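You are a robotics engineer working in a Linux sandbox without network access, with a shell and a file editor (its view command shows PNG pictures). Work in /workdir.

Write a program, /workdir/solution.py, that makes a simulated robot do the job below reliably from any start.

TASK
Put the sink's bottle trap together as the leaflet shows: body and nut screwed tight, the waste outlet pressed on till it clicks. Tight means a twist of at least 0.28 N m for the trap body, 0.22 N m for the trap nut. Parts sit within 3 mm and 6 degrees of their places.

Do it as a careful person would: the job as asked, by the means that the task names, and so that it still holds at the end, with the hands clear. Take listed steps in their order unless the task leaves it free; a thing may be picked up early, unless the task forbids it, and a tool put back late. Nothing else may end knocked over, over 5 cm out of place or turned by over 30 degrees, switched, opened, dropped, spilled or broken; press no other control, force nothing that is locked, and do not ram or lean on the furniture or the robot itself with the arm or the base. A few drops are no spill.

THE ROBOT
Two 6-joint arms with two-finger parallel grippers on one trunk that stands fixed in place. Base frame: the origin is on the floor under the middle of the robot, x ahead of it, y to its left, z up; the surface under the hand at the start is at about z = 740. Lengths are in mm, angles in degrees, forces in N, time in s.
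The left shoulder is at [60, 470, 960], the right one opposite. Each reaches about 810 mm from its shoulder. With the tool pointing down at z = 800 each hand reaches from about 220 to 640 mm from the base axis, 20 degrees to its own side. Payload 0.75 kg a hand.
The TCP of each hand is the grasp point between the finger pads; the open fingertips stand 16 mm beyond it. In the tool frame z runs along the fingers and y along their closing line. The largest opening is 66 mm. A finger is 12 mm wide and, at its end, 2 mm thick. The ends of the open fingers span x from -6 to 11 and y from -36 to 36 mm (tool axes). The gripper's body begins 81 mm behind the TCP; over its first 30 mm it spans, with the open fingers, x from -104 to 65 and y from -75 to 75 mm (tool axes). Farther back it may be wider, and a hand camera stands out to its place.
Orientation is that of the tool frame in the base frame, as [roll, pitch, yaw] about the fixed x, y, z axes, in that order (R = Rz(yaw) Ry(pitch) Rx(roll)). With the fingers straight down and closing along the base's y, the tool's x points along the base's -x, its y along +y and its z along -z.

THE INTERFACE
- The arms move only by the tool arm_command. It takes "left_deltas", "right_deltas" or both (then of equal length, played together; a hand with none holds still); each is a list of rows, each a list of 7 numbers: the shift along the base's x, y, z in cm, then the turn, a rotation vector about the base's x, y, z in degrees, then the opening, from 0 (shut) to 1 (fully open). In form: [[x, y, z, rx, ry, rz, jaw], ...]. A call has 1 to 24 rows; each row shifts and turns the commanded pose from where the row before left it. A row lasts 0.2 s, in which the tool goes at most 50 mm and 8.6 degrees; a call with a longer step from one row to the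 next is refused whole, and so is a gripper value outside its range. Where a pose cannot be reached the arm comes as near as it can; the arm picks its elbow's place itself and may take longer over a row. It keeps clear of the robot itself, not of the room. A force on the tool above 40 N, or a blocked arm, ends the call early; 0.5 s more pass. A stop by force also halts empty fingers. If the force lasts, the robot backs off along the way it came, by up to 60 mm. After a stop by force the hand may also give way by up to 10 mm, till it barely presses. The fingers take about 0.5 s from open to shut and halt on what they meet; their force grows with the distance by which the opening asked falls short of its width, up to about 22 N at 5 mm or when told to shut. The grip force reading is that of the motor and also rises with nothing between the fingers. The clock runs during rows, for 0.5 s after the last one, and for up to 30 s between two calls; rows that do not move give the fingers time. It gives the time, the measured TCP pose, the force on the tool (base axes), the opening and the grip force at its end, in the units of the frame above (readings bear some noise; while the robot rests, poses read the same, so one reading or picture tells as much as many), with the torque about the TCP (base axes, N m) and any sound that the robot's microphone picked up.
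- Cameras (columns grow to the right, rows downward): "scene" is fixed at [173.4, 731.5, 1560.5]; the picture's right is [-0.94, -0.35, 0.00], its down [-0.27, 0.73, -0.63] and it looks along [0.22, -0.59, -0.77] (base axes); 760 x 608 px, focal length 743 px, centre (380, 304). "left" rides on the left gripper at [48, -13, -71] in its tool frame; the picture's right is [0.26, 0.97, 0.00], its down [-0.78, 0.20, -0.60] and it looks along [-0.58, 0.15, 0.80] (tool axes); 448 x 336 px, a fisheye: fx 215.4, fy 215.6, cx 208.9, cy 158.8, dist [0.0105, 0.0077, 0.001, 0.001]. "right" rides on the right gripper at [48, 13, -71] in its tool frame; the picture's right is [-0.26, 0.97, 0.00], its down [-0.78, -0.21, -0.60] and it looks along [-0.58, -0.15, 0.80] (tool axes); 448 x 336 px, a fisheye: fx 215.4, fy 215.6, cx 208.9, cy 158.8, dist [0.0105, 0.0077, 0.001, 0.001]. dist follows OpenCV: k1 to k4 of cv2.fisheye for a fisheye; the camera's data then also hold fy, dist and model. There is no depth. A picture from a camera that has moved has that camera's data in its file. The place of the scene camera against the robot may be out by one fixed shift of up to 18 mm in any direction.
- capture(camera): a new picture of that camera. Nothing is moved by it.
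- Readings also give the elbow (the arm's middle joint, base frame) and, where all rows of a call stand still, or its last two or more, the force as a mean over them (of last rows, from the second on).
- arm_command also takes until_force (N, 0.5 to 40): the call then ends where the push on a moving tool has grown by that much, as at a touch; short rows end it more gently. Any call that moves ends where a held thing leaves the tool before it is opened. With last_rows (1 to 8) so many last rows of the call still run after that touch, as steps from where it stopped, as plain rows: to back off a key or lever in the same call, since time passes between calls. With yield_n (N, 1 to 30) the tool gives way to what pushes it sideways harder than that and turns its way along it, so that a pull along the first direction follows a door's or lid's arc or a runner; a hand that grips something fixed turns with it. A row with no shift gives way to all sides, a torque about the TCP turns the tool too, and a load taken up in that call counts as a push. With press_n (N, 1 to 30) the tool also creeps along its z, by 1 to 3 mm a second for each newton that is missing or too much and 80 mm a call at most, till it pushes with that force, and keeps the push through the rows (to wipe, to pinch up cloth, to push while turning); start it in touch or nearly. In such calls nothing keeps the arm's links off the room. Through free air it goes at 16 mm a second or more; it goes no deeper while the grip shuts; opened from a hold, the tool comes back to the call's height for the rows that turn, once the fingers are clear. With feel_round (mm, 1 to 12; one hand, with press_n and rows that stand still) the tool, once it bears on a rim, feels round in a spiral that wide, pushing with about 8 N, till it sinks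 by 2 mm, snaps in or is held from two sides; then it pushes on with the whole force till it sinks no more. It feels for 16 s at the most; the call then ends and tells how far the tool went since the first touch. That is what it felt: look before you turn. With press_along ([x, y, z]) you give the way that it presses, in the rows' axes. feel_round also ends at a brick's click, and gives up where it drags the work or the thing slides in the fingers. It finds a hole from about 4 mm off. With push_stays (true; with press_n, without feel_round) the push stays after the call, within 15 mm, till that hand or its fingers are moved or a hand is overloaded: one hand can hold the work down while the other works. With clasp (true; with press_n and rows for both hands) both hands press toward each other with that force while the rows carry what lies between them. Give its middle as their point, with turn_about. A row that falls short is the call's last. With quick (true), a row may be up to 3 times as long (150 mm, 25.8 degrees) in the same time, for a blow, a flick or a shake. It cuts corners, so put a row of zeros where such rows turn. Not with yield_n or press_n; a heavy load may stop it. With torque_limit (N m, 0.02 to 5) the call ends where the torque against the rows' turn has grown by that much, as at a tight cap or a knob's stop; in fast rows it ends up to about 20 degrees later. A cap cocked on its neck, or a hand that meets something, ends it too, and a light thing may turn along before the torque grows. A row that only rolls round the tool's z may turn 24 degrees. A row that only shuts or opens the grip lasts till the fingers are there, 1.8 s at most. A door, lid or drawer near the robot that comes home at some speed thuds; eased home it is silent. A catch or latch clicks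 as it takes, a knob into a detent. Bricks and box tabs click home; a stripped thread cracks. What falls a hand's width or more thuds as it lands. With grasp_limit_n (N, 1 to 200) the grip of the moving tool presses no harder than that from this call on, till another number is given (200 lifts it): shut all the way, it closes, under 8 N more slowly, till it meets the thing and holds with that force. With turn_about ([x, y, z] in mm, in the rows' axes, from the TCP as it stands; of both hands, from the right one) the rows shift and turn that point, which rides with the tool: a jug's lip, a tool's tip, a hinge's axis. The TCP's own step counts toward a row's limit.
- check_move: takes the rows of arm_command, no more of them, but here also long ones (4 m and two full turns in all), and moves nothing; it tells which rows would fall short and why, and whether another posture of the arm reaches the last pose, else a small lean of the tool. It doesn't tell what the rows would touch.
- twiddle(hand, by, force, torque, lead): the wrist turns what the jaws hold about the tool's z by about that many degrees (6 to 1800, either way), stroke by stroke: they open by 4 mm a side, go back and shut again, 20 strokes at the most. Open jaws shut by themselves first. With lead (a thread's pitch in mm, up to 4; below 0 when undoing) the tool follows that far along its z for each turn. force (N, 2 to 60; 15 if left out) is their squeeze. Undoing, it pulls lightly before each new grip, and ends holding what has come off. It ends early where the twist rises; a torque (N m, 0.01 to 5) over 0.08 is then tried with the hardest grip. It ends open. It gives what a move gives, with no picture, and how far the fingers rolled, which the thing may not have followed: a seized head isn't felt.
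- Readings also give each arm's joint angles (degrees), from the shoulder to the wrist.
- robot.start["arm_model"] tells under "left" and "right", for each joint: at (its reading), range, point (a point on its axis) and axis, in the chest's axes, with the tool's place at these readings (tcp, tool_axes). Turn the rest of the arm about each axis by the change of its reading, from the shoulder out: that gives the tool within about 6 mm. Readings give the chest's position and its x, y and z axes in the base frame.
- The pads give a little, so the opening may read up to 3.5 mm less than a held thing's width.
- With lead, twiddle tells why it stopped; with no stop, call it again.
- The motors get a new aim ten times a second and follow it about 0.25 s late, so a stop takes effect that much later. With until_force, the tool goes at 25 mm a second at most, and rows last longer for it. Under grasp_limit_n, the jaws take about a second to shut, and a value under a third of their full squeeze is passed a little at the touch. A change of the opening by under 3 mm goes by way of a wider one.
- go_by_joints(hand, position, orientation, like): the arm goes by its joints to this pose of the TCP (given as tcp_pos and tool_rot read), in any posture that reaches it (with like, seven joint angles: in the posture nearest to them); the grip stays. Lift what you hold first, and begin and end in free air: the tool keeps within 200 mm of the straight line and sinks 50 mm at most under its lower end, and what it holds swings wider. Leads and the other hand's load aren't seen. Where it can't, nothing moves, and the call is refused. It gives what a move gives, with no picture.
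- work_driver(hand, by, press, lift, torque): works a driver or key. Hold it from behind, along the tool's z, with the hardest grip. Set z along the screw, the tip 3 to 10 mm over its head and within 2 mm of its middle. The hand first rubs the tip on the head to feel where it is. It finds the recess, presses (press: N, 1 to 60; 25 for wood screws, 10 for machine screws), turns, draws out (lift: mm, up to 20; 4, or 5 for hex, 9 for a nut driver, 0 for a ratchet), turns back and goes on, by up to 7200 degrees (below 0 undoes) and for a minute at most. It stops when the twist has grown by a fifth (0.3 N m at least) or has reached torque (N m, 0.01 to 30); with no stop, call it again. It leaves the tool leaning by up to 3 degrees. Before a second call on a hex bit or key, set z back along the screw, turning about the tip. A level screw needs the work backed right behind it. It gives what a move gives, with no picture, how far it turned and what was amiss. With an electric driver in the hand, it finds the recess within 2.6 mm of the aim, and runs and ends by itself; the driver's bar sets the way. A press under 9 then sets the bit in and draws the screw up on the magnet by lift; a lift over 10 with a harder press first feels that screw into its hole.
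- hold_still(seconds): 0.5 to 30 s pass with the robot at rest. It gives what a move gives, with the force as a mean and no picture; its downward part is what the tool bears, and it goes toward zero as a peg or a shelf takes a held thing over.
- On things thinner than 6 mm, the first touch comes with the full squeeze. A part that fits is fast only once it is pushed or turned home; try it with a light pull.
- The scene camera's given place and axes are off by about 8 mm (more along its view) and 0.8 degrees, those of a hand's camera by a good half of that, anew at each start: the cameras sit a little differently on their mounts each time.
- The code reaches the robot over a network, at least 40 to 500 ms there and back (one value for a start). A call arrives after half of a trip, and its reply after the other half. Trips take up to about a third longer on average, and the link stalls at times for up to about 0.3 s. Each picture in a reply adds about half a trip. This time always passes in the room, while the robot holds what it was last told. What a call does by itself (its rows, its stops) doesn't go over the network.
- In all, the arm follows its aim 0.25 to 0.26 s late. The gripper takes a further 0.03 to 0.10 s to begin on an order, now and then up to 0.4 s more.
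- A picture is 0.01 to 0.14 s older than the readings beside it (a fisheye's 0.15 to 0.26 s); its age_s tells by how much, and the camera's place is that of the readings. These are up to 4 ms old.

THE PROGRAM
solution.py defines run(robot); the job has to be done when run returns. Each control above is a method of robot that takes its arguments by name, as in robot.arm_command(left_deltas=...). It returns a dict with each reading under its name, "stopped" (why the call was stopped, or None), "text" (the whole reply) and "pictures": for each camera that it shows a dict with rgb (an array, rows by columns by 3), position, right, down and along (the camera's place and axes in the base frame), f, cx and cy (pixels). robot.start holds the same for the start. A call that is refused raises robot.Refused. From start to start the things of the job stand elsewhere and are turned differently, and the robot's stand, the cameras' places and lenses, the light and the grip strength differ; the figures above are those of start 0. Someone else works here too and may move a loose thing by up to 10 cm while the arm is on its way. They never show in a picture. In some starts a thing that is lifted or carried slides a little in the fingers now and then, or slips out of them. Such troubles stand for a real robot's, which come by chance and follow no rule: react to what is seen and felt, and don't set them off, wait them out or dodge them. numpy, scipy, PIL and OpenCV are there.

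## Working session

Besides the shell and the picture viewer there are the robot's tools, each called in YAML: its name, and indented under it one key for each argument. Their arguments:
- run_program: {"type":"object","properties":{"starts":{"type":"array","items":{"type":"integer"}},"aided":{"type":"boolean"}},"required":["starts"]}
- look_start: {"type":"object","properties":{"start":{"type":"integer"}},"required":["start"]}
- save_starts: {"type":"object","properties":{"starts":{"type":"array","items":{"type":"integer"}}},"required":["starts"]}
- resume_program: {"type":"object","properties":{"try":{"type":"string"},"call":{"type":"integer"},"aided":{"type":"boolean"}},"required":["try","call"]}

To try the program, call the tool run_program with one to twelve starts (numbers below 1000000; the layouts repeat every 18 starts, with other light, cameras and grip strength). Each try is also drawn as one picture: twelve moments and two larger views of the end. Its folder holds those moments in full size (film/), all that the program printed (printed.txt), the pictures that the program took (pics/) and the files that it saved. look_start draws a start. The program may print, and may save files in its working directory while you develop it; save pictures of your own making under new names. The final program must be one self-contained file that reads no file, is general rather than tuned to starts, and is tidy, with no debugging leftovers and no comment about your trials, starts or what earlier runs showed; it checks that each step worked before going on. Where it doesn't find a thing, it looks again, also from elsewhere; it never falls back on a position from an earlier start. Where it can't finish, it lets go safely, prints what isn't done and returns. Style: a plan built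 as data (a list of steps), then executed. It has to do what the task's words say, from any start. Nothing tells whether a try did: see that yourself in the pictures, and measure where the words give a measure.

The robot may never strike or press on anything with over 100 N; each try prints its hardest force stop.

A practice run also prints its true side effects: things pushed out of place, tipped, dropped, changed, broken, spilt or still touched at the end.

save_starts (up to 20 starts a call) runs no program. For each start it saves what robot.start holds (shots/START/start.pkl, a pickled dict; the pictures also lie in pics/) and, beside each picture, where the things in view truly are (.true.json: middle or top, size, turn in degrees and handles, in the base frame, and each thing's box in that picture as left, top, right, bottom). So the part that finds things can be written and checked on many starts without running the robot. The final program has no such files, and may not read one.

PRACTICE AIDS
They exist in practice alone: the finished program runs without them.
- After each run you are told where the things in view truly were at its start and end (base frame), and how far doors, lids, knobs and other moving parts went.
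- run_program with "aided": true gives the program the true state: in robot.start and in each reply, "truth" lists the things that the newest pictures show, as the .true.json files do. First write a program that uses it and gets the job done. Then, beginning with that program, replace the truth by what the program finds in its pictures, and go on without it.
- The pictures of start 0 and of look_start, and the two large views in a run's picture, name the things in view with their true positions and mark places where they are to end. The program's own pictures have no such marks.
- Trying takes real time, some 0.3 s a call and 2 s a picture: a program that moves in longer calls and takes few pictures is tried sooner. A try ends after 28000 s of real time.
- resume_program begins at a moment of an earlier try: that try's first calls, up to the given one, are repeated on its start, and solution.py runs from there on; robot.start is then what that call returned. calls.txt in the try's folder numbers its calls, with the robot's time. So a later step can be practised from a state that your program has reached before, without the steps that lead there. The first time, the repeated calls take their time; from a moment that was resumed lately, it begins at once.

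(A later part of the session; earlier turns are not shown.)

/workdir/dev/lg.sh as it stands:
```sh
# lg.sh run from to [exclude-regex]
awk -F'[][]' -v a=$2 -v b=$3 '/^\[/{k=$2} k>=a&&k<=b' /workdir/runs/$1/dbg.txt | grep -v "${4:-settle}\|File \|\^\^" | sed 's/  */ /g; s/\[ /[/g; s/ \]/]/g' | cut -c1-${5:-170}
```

```bash
cd /workdir && sh dev/lg.sh 019_start5 50 260 "settle\|press" 190
```

```text
[55] shut cup 57.0 miss [0. 0.6 0.7] F [2.9 -2.7 -0.5]
[56] travel left [421.4 88.5 814.7] level 811 spare 2 ends 16 20
[64] sight cup moved [-0.3 -0.1 0.3] err [2.2 1. 1.4] tilt [0.2 -0.1] q 0.90 200
[64] === 2 lay the seal on the cup t=141 cpu=24
[65] grasp seal left cost 2.5 tilt 0 heading -62 goal -47 spot None seal [349. 396.] z752 yaw-83 t0
[65] travel left [352.6 394. 796.] level 876 spare 4 ends 24 25
[68] sight seal moved [-0. 1.5 1.2] err [2.5 1.7 1.2] tilt [0.1 0.2] q 0.96 234
[71] sight seal moved [0.2 0. 0.2] err [2.6 1.7 1.4] tilt [0.2 0.1] q 0.95 248
[74] shut seal 57.7 miss [0.8 -0.7 -0.7] F [-0.9 0.8 1.7]
[75] travel left [407.6 100.7 845.] level 863 spare 1 ends 25 23
[77] load seal change [0.3 0. -0.] [-1.1 -0.2 0.1] q 0.83 209
[77] stack moved [-0.3 0.5 1.2] err [1.8 1.5 2.6] tilt [0.2 0.] q 0.84/165 rel [-13.3 11.4 84.1] [-14. 11. 85.]
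[79] load seal change [0.2 0.4 -0.] [0. -0.1 -0.2] q 0.90 221
[79] stack moved [-0.2 -0.3 -0.7] err [1.7 1.3 2.] tilt [0.2 -0.1] q 0.82/169 0.83/172 rel [0.9 -3.1 76.2] [1. -3. 76.]
[82] load seal change [0.2 -0.4 -0.] [0. 0. 0.1] q 0.88 222
[82] stack moved [0.6 -0.2 0.2] err [2.6 1. 2.2] tilt [0.2 -0.3] q 0.82/157 0.82/173 0.75/192 rel [-0.2 -0.5 70.6] [0. -1. 70.]
[86] hover [0.7 -0.6 68.3]
[87] entered [-1.2 1.3 60.1] rim 66 F [0.6 -0.8 0.7]
[92] seated [1.9 -2.3 52.6] F [-4.1 4.1 4.7] seal [419. 85.] z792 yaw-68 t1 | cup [420. 85.] z740 yaw37 t1
[97] stack moved [2.2 -2.4 -0.3] err [1.5 1.4 1.9] tilt [-0. -0.1] q 0.88/306 
[97] left seal q 0.89 129 seal [420. 86.] z792 yaw-68 t0 | cup [420. 85.] z740 yaw37 t0
[97] === 3 screw the body on t=195 cpu=25
[98] grasp body left cost 0.9 tilt 0 heading -91 goal -47 spot None body [443. 355.] z744 yaw160 t0
[98] travel left [386.3 304.5 868.8] level 838 spare 0 ends 16 28
[100] sight body moved [13.5 14.5 -3.4] err [-56.9 -31.8 -3.4] tilt [-0.5 0.1] yaw 9 q 0.16 203
[101] travel left [370.4 372.7 864.] level 864 spare 35 ends 60 60
[104] travel left [323.9 336.1 864.] level 864 spare 35 ends 60 60
[107] travel left [322. 277. 864.] level 864 spare 35 ends 60 60
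[109] find body 0.63 [459.4 350.8 740.] err [2.7 0.8 -4.]
[109] travel left [430. 440. 960.] level 864 spare 35 ends 60 60
[111] travel left [490. 420. 960.] level 960 spare 35 ends 60 60
[113] travel left [380. 150. 940.] level 940 spare 35 ends 60 60
[115] travel left [350. 110. 950.] level 938 spare 35 ends 60 60
[117] travel left [310. 50. 960.] level 949 spare 35 ends 60 60
[119] travel left [410. 100. 950.] level 950 spare 35 ends 60 60
[121] travel left [450. 260. 960.] level 949 spare 35 ends 60 60
[123] travel left [340. 230. 950.] level 950 spare 35 ends 60 60
[125] travel left [300. 380. 1000.] level 950 spare 35 ends 60 60
[127] travel right [430. -280. 960.] level 960 spare 35 ends 60 60
[129] travel right [490. -260. 960.] level 959 spare 35 ends 60 60
[131] travel right [380. 10. 940.] level 940 spare 35 ends 60 60
[133] travel right [350. 50. 950.] level 936 spare 35 ends 60 60
[135] travel right [310. 110. 960.] level 953 spare 35 ends 60 60
[137] travel right [410. 60. 950.] level 950 spare 35 ends 60 60
[139] travel right [450. -100. 960.] level 948 spare 35 ends 60 60
[141] travel right [340. -70. 950.] level 950 spare 35 ends 60 60
[143] travel right [300. -380. 1000.] level 948 spare 35 ends 60 60
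[145] find body 0.69 [459.2 351.3 740.] err [2.5 1.3 -4.]
[145] spout err [2.5 1.3 0.] tilt [0. 0.] yaw 0
[146] grasp body left cost 0.9 tilt 0 heading 47 goal -47 spot None body [443. 355.] z744 yaw160 t0
[146] travel left [459.2 351.3 868.8] level 869 spare 4 ends 60 28
[148] sight body moved [-0.5 -2. 0.5] err [2.5 -1.1 0.5] tilt [-0.2 -0.4] yaw -1 q 0.70 219
[151] sight body moved [0. 0.3 -0.3] err [2.7 -0.5 0.2] tilt [-0.1 -0.4] yaw -1 q 0.69 246
[153] shut body 38.7 miss [-0.3 -0.5 -1.] F [0.8 -0.2 3.8]
[154] travel left [449.7 56.3 918.8] level 906 spare 0 ends 19 24
[156] load body change [0. 0. 0.5] [0.5 -0.2 -0.] q 0.83 225
[156] stack moved [0.6 -0.2 0.6] err [2. 1.2 2.6] tilt [-0. 0.] q 0.94/141 rel [22.6 -30.5 83.2] [22.9 -30.1 84.]
[158] load body change [-0.1 0.3 0.2] [-0. -0. 0.3] q 0.82 217
[158] stack moved [-0.3 0. 0.] err [1.7 1.2 2.6] tilt [0. 0.1] q 0.94/141 0.92/90 rel [3.5 -2.7 76.2] [2.9 -2.1 78.]
[160] load body change [-0. 0. -0.1] [-0.1 0. -0.] q 0.85 239
[160] stack moved [-0.1 -0. -0.1] err [1.7 1.2 2.5] tilt [-0. -0.] q 0.94/139 0.92/90 0.84/59 rel [1.3 0. 68.9] [1.1 0.8 70.]
[164] hover [0.9 -1.4 69.6]
[165] entered [0.4 0.7 63.1] rim 66 F [-1.1 0.6 5.3]
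[167] seated [0.5 0.6 63.1] F [-1.2 1. 5.6] body [427. 99.] z805 yaw66 t1 | cup [420. 86.] z740 yaw37 t1
[171] stroke drop 2.0 F [-1.8 1.4 12.1] Mz 0.07 body [420. 72.] z803 yaw-93 t0 | cup [421. 86.] z740 yaw35 t0
[177] stack moved [-0.9 -0.7 -0.4] err [2.8 -0.9 2.1] tilt [0.1 0.3] q 0.49/318 
[189] stroke drop 3.0 F [-1.7 2.2 8.8] Mz 0.08 body [428. 74.] z801 yaw-51 t0 | cup [419. 85.] z740 yaw5 t0
[195] stack moved [-2.4 1. -0.2] err [4. -0.3 1.9] tilt [-0. 0.] q 0.37/306 
[205] stroke drop 3.5 F [-2.6 1.9 9.8] Mz 0.1 body [431. 84.] z799 yaw-8 t0 | cup [417. 86.] z740 yaw-25 t0
[211] stack moved [-1.3 0. -0.2] err [3. -0.8 1.8] tilt [-0.1 0.1] q 0.57/285 
[228] stroke drop 3.0 F [-2.5 1.3 10.5] Mz 0.1 body [429. 95.] z796 yaw34 t0 | cup [417. 87.] z740 yaw-28 t0
[234] stack moved [-0.2 -0.8 -0.2] err [3. -0.5 1.6] tilt [-0. 0.2] q 0.51/284 
[243] stroke drop 1.1 F [-1.4 1.5 12.3] Mz 0.16 body [421. 99.] z796 yaw75 t0 | cup [417. 85.] z740 yaw48 t0
[249] stack moved [-2. -0.3 -0.3] err [3. -0.5 1.3] tilt [-0. 0.3] q 0.52/273 
[250] === 4 tighten the body t=470 cpu=31
[250] travel left [417.7 84.7 911.1] level 909 spare 4 ends 18 20
[252] stack moved [-1. -0.4 0.1] err [2.8 -0.9 1.4] tilt [-0.1 -0.1] q 0.65/210 
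[252] travel left [416.6 84.3 911.2] level 911 spare 4 ends 21 20
[254] stack moved [-0.3 1.6 -1.8] err [2.1 0.4 -0.4] tilt [-0.2 0.1] q 0.59/209 0.59/222 
[254] travel left [416.4 86. 909.4] level 909 spare 3 ends 20 19
[256] stack moved [0.3 -0.2 -0.] err [2.9 0.8 -0.4] tilt [0.1 -0.1] q 0.60/212 0.63/224 0.46/229 
[256] spout err [2.5 0.8 -0.4] tilt [0.1 -0.1] yaw 0
[256] lift 38
[258] stack moved [-0. 1. 0.5] err [2.2 1.5 0.] tilt [-0.1 0.2] q 0.87/229 
```

```bash
cd /workdir && sh dev/lg.sh 019_start5 258 400 "settle\|press" 190; echo; sh dev/lg.sh 019_start7 210 620 "settle\|press \|  load " 170
```

```text
[258] stack moved [-0. 1. 0.5] err [2.2 1.5 0.] tilt [-0.1 0.2] q 0.87/229 
[261] gripped 53.7
[264] travel right [375.3 21.6 907.3] level 1067 spare -1 ends 60 26
[268] stack moved [-4. -2.2 4.3] err [-2.1 -0.6 2.3] tilt [-0.4 -0.6] q 0.76/276 
[270] stack moved [-0.7 -0.4 0.2] err [-1.7 -1. 1.5] tilt [-0.4 -1.] q 0.77/276 0.70/291 
[281] holder 57.1 [0.3 0.1 -0.8]
[282] twist Mz 0.43 fr 0.06 lag -0.77 holder -0.33 53.4 57.1
[283] twist Mz 0.54 fr 0.06 lag -1.34 holder -0.48 53.5 57.1
[284] twisted body [422. 98.] z842 yaw66 t1 | body [422. 98.] z842 yaw66 t1 | cup [417. 84.] z786 yaw43 t1
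[290] travel right [300. -380. 1000.] level 914 spare 2 ends 32 60
[291] REPLY arm_command {'right hand out of reach, approached as far as the arm can': "row 7 (row 7: the arm can't take that pose from this posture; short by 5.0 mm and 1.0 degrees)"}
[291] ild/sol.py", line 1555, in release_cup
 self.park(arm)
 self.travel(arm, rest)
 arm.follow(max(options, key=lambda option: option[0])[1][1:], 45.0)
 self.send(aims[1:] + aims[-1:])
 raise Failed(f"the {self.side} arm stopped short: {reply['stopped'] or 'out of reach'}")
sol.Failed: the right arm stopped short: out of reach


[210] stack moved [-0.6 0.1 -0.5] err [2.4 3. -0.4] tilt [1.1 -0.7] q 0.48/236 0.49/231 0.48/223 
[210] spout err [1.6 1.6 -0.4] tilt [1.1 -0.7] yaw 1
[210] lift 38
[212] stack moved [-0.1 0.4 0.1] err [1.2 1.2 -0.4] tilt [0.2 -0.2] q 0.63/234 
[222] gripped 53.5
[225] travel left [302.8 61.8 917.] level 1077 spare -11 ends 60 25
[229] stack moved [0.7 4. 4.8] err [2.8 1.1 4.4] tilt [-0.2 0.4] q 0.77/266 
[231] stack moved [0.7 0.1 0.4] err [2.4 1.2 4.9] tilt [-0.2 0.8] q 0.77/264 0.85/259 
[234] holder 56.2 [-1.9 3.4 3.3]
[235] twist Mz 0.47 fr 0.04 lag 1.16 holder -0.39 53.5 56.2
[236] twisted body [352. -13.] z845 yaw-49 t2 | body [352. -13.] z845 yaw-49 t2 | cup [340. -2.] z790 yaw-152 t2
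[242] travel left [300. 380. 1000.] level 1064 spare -10 ends 27 60
[250] stack moved [-1. 0.6 -1.4] err [3.2 0.9 0.3] tilt [0.4 -0.4] q 0.65/236 
[250] === 5 put the pipe in t=409 cpu=30
[250] travel right [300. -380. 1000.] level 915 spare 4 ends 19 60
[252] grasp pipe left cost 0.8 tilt 8 heading -35 goal -59 spot None pipe [455. 187.] z740 yaw140 t0
[252] travel left [459.4 188.9 880.7] level 881 spare 5 ends 60 30
[254] sight pipe moved [-0.1 -1.1 1.9] err [4.7 1.2 1.9] tilt [0.2 -0.4] q 0.89 151
[260] sight pipe moved [-0.4 0.3 0.8] err [4.3 1.3 2.7] tilt [0.1 -0.4] q 0.80 164
[268] shut pipe 30.9 miss [1.4 -0.6 0.7] F [2.2 -1.2 -0.5]
[269] travel left [352.6 -23.6 997.] level 1004 spare 4 ends 15 20
[271] stack moved [2.2 2.4 0.8] err [5. 2.5 1.1] tilt [0.1 -0.2] q 0.86/110 rel [12. -16.9 154.1] [13. -17. 154.]
[273] stack moved [-0.1 0. 0.4] err [5.7 2.4 1.6] tilt [0.1 -0.6] q 0.86/114 0.85/111 rel [-0.5 -1.8 154.1] [0. 0. 154.]
[279] stack moved [-0.2 0.1 0.3] err [5.8 2.5 1.9] tilt [0. -0.7] q 0.85/114 0.86/111 0.85/111 rel [0.9 -0.3 144.3] [1. 0. 145.]
[279] hover [0.9 -0.3 144.3]
[280] entered [0.2 0.4 135.8] rim 140 F [-1.9 3. 0.3]
[281] down [-0.2 0.7 105.8] F [5.7 -7.4 -0.9]
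[286] seated [0.2 0.3 95.6] F [-0.9 2.7 5.6] pipe [340. -4.] z840 yaw116 t1 | cup [340. -4.] z744 yaw-151 t0
[291] stack moved [0.7 0.2 -0.1] err [5.1 1.3 1.7] tilt [-0.1 -0.3] q 0.89/228 
[291] left pipe q 0.94 115 pipe [340. -3.] z840 yaw116 t0 | cup [340. -3.] z744 yaw-151 t0
[291] === 6 slide the washer down the pipe t=467 cpu=31
[292] grasp washer left cost 1.5 tilt 8 heading -77 goal -59 spot None washer [318. 321.] z744 yaw-104 t0
[292] travel left [322.5 321.8 793.9] level 994 spare 4 ends 24 28
[295] sight washer moved [0.1 0.6 1.8] err [4.5 1.7 1.8] tilt [-0. -0.3] q 0.94 160
[298] sight washer moved [-0.2 -0.4 -0.1] err [4.4 1.2 1.7] tilt [-0.1 -0.4] q 0.95 182
[302] shut washer 38.0 miss [0.3 -0.6 -1.6] F [-1.9 1.2 0.8]
[303] travel left [349.6 -10.7 982.7] level 939 spare 0 ends 22 19
[306] stack moved [0.1 -0.4 0.1] err [5.3 1. 1.9] tilt [-0.1 -0.3] q 0.86/206 rel [0.2 -9.3 211.2] [0. -9. 211.]
[308] stack moved [-0.1 0.2 -0.] err [5.5 1.1 1.8] tilt [-0.1 -0.4] q 0.85/206 0.84/206 rel [-0.5 -0.2 206.2] [0. 0. 206.]
[310] stack moved [-0. 0.2 -0.4] err [5.5 1.6 1.5] tilt [0. -0.4] q 0.85/206 0.84/205 0.78/199 rel [0.3 0. 198.2] [1. 1. 197.]
[310] hover [0.3 0. 198.2]
[311] entered [1.4 -0.4 190.7] rim 196 F [0. -1.9 0.9]
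[312] down [0.1 0.8 144.6] F [-0.4 -1.6 1.8]
[314] seated [0.6 0.7 140.1] F [-0.8 2.2 7.3] washer [341. -2.] z884 yaw-85 t1 | cup [341. -3.] z744 yaw-151 t0
[319] stack moved [0. -0.6 -0.1] err [4.4 2.2 1.4] tilt [0.1 -0.4] q 0.93/256 
[319] left washer q 0.89 53 washer [340. -3.] z884 yaw-85 t0 | cup [341. -4.] z744 yaw-151 t0
[319] === 7 screw the nut on t=509 cpu=33
[320] grasp nut left cost 4.4 tilt 24 heading -11 goal -59 spot None nut [527. 24.] z740 yaw100 t0
[320] travel left [524.9 25.1 803.] level 1003 spare 4 ends 21 23
[322] sight nut moved [-0.5 0.1 2.8] err [4. -0.1 2.8] tilt [0.1 -0.5] q 0.86 226
[326] sight nut moved [-0.3 -0. 0.1] err [3.7 -0.1 2.9] tilt [0.2 -0.5] q 0.84 244
[334] shut nut 47.6 miss [-0.9 0.5 -0.1] F [2.6 -2.8 -0.7]
[335] travel left [351.3 -14.6 988.5] level 999 spare 4 ends 16 7
[337] stack moved [-0.1 0.4 -0.1] err [4. 2.5 1.3] tilt [0.1 -0.3] q 0.88/196 rel [7.4 -19.7 221.8] [7. -19. 221.]
[339] stack moved [-0.2 0.2 -0.3] err [4.3 2.5 1.] tilt [-0. -0.5] q 0.88/196 0.89/183 rel [0.3 0.2 208.7] [0. 1. 208.]
[343] stack moved [-0.2 0.3 0.4] err [4.4 2.5 1.4] tilt [-0.1 -0.5] q 0.88/196 0.89/185 0.86/145 rel [2.7 0.1 191.5] [2. 1. 190.]
[352] stack moved [-0.1 0.1 0.3] err [4.3 2.3 1.7] tilt [-0.2 -0.5] q 0.87/197 0.89/185 0.87/144 0.82/179 rel [0.9 0.3 178.3] [0. 2. 178.]
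[354] hover [0.6 -0.3 178.3]
[355] entered [0.5 -1.4 171.3] rim 175 F [-0.6 1.6 1.4]
[356] down [-1.1 -0.5 147.8] F [-0.5 0.9 3.6]
[362] seated [0.6 1.5 136.4] F [-0.5 2.2 4.8] nut [341. -2.] z880 yaw52 t0 | cup [341. -2.] z744 yaw-150 t0
[367] stack moved [0.7 1.5 -0.] err [4. 2.3 1.6] tilt [-0. -0.2] q 0.89/257 
[367] left nut q 0.87 77 nut [341. -2.] z880 yaw51 t0 | cup [341. -2.] z744 yaw-150 t0
[367] travel left [344.2 0.4 971.1] level 990 spare 4 ends 21 22
[370] stack moved [1.8 -2.6 0.9] err [4.8 0.4 2.5] tilt [0.2 0.1] q 0.69/257 
[383] stroke drop 2.4 F [-0.4 1.3 12.7] Mz 0.07 nut [343. -3.] z878 yaw91 t0 | cup [342. -3.] z744 yaw-151 t0
[389] stack moved [-1. -1.1 -0.4] err [4.8 0.4 2.1] tilt [0.1 -0.] q 0.64/410 
[401] stroke drop 2.2 F [-0.6 0.5 9.1] Mz 0.08 nut [344. -4.] z876 yaw132 t0 | cup [344. -4.] z744 yaw-154 t0
[407] stack moved [-1. -0.1 -0.] err [4.4 0.4 2.] tilt [0.2 -0.2] q 0.66/424 
[422] stroke drop 2.2 F [2.1 -2.3 12.9] Mz 0.08 nut [345. -4.] z874 yaw172 t0 | cup [345. -3.] z744 yaw-158 t0
[428] stack moved [0.6 -1.3 -0.2] err [4.4 0.3 1.8] tilt [0.2 -0.1] q 0.65/439 
[437] stroke drop 1.5 F [-1. 0.9 14.5] Mz 0.09 nut [345. -8.] z873 yaw-147 t0 | cup [345. -8.] z744 yaw13 t0
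[443] stack moved [-2. -0.6 -0.] err [4.1 -0.4 1.8] tilt [0.3 -0.1] q 0.53/423 
[454] stroke drop 0.1 F [2. -3. 16.9] Mz 0.14 nut [344. -11.] z873 yaw-106 t0 | cup [344. -11.] z744 yaw55 t0
[460] stack moved [-2.2 -0.5 0.3] err [5. -0.3 2.1] tilt [0.3 -0.3] q 0.51/445 
[461] === 8 tighten the nut t=716 cpu=36
[461] travel left [300. 380. 1000.] level 989 spare 4 ends 20 60
[462] travel right [347.8 -12.6 971.6] level 992 spare 4 ends 60 22
[465] stack moved [-2.7 0.9 -0.5] err [3.5 2.7 1.6] tilt [0.9 -0.6] q 0.62/273 
[465] travel right [344.9 -12. 971.] level 968 spare 2 ends 21 22
[467] stack moved [-1.3 -0.2 -1.5] err [2.8 3.3 0.1] tilt [1.2 -0.8] q 0.60/271 0.60/274 
[467] travel right [343.5 -12.3 969.5] level 967 spare 4 ends 20 22
[469] stack moved [-0.2 0.3 0.1] err [2.8 3.2 0.3] tilt [1.1 -0.9] q 0.61/273 0.60/271 0.75/237 
[469] spout err [1.6 2.9 0.2] tilt [1.1 -0.9] yaw 0
[469] lift 38
[471] stack moved [-0.2 0. 0.3] err [1.9 2.3 0.5] tilt [0.8 -0.7] q 0.77/256 
[477] gripped 48.0
[480] travel left [306.8 57.2 915.1] level 1075 spare -3 ends 60 28
[484] stack moved [2.5 4. 4.3] err [3.6 1.7 4.] tilt [0.9 -0.7] q 0.81/295 
[486] stack moved [-0.2 -1.2 0.4] err [3.6 2.2 4.4] tilt [1.4 -0.8] q 0.83/296 0.85/293 
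[492] holder 56.8 [2.2 -2.8 -0.6]
[493] twist Mz 0.24 fr 0.06 lag 0.64 holder -0.14 48.0 56.8
[494] twist Mz 0.35 fr 0.06 lag 0.99 holder -0.27 48.0 56.8
[495] twist Mz 0.50 fr 0.06 lag 1.14 holder -0.43 48.0 56.8
[496] twisted nut [345. -10.] z917 yaw42 t2 | body [355. -19.] z843 yaw-48 t2 | cup [346. -6.] z788 yaw-149 t2
[502] travel left [300. 380. 1000.] level 1061 spare -8 ends 29 60
[510] stack moved [-2. -0.2 -0.2] err [3.5 1.4 0.5] tilt [0.6 -0.6] q 0.76/260 
[511] grasp outlet right cost 0.9 tilt 8 heading 40 goal 59 spot None outlet [444. -146.] z740 yaw6 t0
[511] travel right [446. -145.4 823.9] level 984 spare 4 ends 21 26
[514] sight outlet moved [-1.5 -2.9 2.6] err [0.8 -3. 2.6] tilt [-0.7 -0.7] q 0.77 300
[516] sight outlet moved [-0.3 0.1 0.2] err [0.8 -2.9 2.8] tilt [-0.6 -1.] q 0.75 324
[519] shut outlet 58.5 miss [0.3 -0.2 -0.2] F [-3.4 -2.6 1.]
[520] travel right [354.1 11.4 1015.] level 1029 spare 4 ends 6 18
[522] stack moved [-0.3 0.5 1.3] err [2.1 1.5 1.8] tilt [0.4 -0.3] q 0.72/150 rel [9.7 21.5 213.5] [11. 22. 212.]
[524] stack moved [-0.2 -0.7 0.2] err [3.2 1.7 2.1] tilt [0.7 -0.7] q 0.72/142 0.65/184 rel [-0.1 2.9 206.4] [1. 2. 205.]
[529] stack moved [-0.2 0.2 0.8] err [3.7 1.4 2.9] tilt [0.6 -0.9] q 0.72/148 0.66/184 0.65/161 rel [1.3 -0.4 197.] [2. -1. 197.]
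[537] hover [1.5 0.8 199.2]
[538] entered [0.9 -1. 189.] rim 196 F [-2.9 -6. -3.3]
[544] REPLY arm_command {'heard': 'snap'}
[546] seated [0.6 -0.3 179.7] F [-2.8 -3.8 5.] outlet [341. -8.] z924 yaw25 t1 | cup [341. -9.] z744 yaw-149 t0
[561] pressed [-5.7 -6.7 115.4] outlet [341. -7.] z924 yaw24 t0 | pipe [341. -7.] z840 yaw114 t0 | cup [341. -8.] z744 yaw-149 t0
[566] stack moved [-0.4 1.1 -0.2] err [3. 0.9 2.7] tilt [0.4 -1.1] q 0.64/467 
[566] left outlet q 0.62 287 outlet [341. -7.] z924 yaw25 t0 | cup [341. -8.] z744 yaw-149 t0
[566] === 10 put the sieve in t=884 cpu=41
[566] travel right [300. -380. 1000.] level 1075 spare -9 ends 6 60
[569] grasp sieve left cost 1.4 tilt 8 heading -45 goal -60 spot None sieve [467. 139.] z740 yaw128 t0
[569] travel left [410. 116.8 817.7] level 818 spare 11 ends 60 36
[571] sight sieve moved [11.6 16.2 -2.1] err [-45.5 -5.8 -2.1] tilt [0. 0.1] q 0.12 137
[572] travel left [416.3 186.7 860.] level 813 spare 21 ends 46 60
[575] travel left [360.6 166.7 860.] level 858 spare 35 ends 60 60
[578] travel left [340.1 111.2 1010.] level 860 spare 23 ends 60 56
[580] find sieve 0.69 [470.1 139.8 740.] err [3.1 0.8 0.]
[581] grasp sieve left cost 1.4 tilt 8 heading -39 goal -60 spot None sieve [467. 139.] z740 yaw128 t0
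[581] travel left [470.3 139.6 817.7] level 818 spare 11 ends 57 36
[583] sight sieve moved [-0.8 0.8 4.3] err [2.4 1.7 4.3] tilt [0.2 -0.3] q 0.75 143
[587] sight sieve moved [0.2 -0. -0.9] err [2.7 1.6 3.4] tilt [0.2 -0.7] q 0.67 149
[593] shut sieve 12.1 miss [-0.6 0.8 -0.1] F [1.9 -1.2 -0.9]
[594] travel left [338.8 -9.4 1036.5] level 1041 spare 1 ends 17 19
[596] stack moved [5.8 1.9 0.8] err [5.7 1.7 3.5] tilt [0.1 -0.3] q 0.78/205 rel [-4.3 -1.5 242.6] [-3. -2. 243.]
[598] stack moved [-0.8 0.5 0.5] err [5.6 2.2 3.9] tilt [0.1 -0.5] q 0.77/204 0.76/211 rel [1.2 0.3 237.] [1. 0. 238.]
[603] stack moved [-0.1 -0. 0.5] err [5.8 2.2 4.5] tilt [0.1 -0.5] q 0.79/204 0.77/213 0.77/210 rel [-0.3 -0.2 227.7] [0. -1. 230.]
[603] hover [-0.3 -0.2 227.7]
[604] entered [0.7 -2.5 215.7] rim 222 F [-0.8 2.7 1.2]
[605] down [-0.7 -0.6 207.8] F [5.4 -9.6 1.6]
[610] seated [0.2 -2.6 198.6] F [-3.1 2.9 9.2] sieve [342. -11.] z943 yaw106 t2 | cup [341. -8.] z744 yaw-149 t0
[615] stack moved [-0.3 -0.2 -0.1] err [5.3 2.1 4.4] tilt [0.2 -0.5] q 0.71/338 
[615] left sieve q 0.57 72 sieve [341. -8.] z944 yaw106 t0 | cup [341. -8.] z744 yaw-149 t0
[615] === END t=950 cpu=44
```

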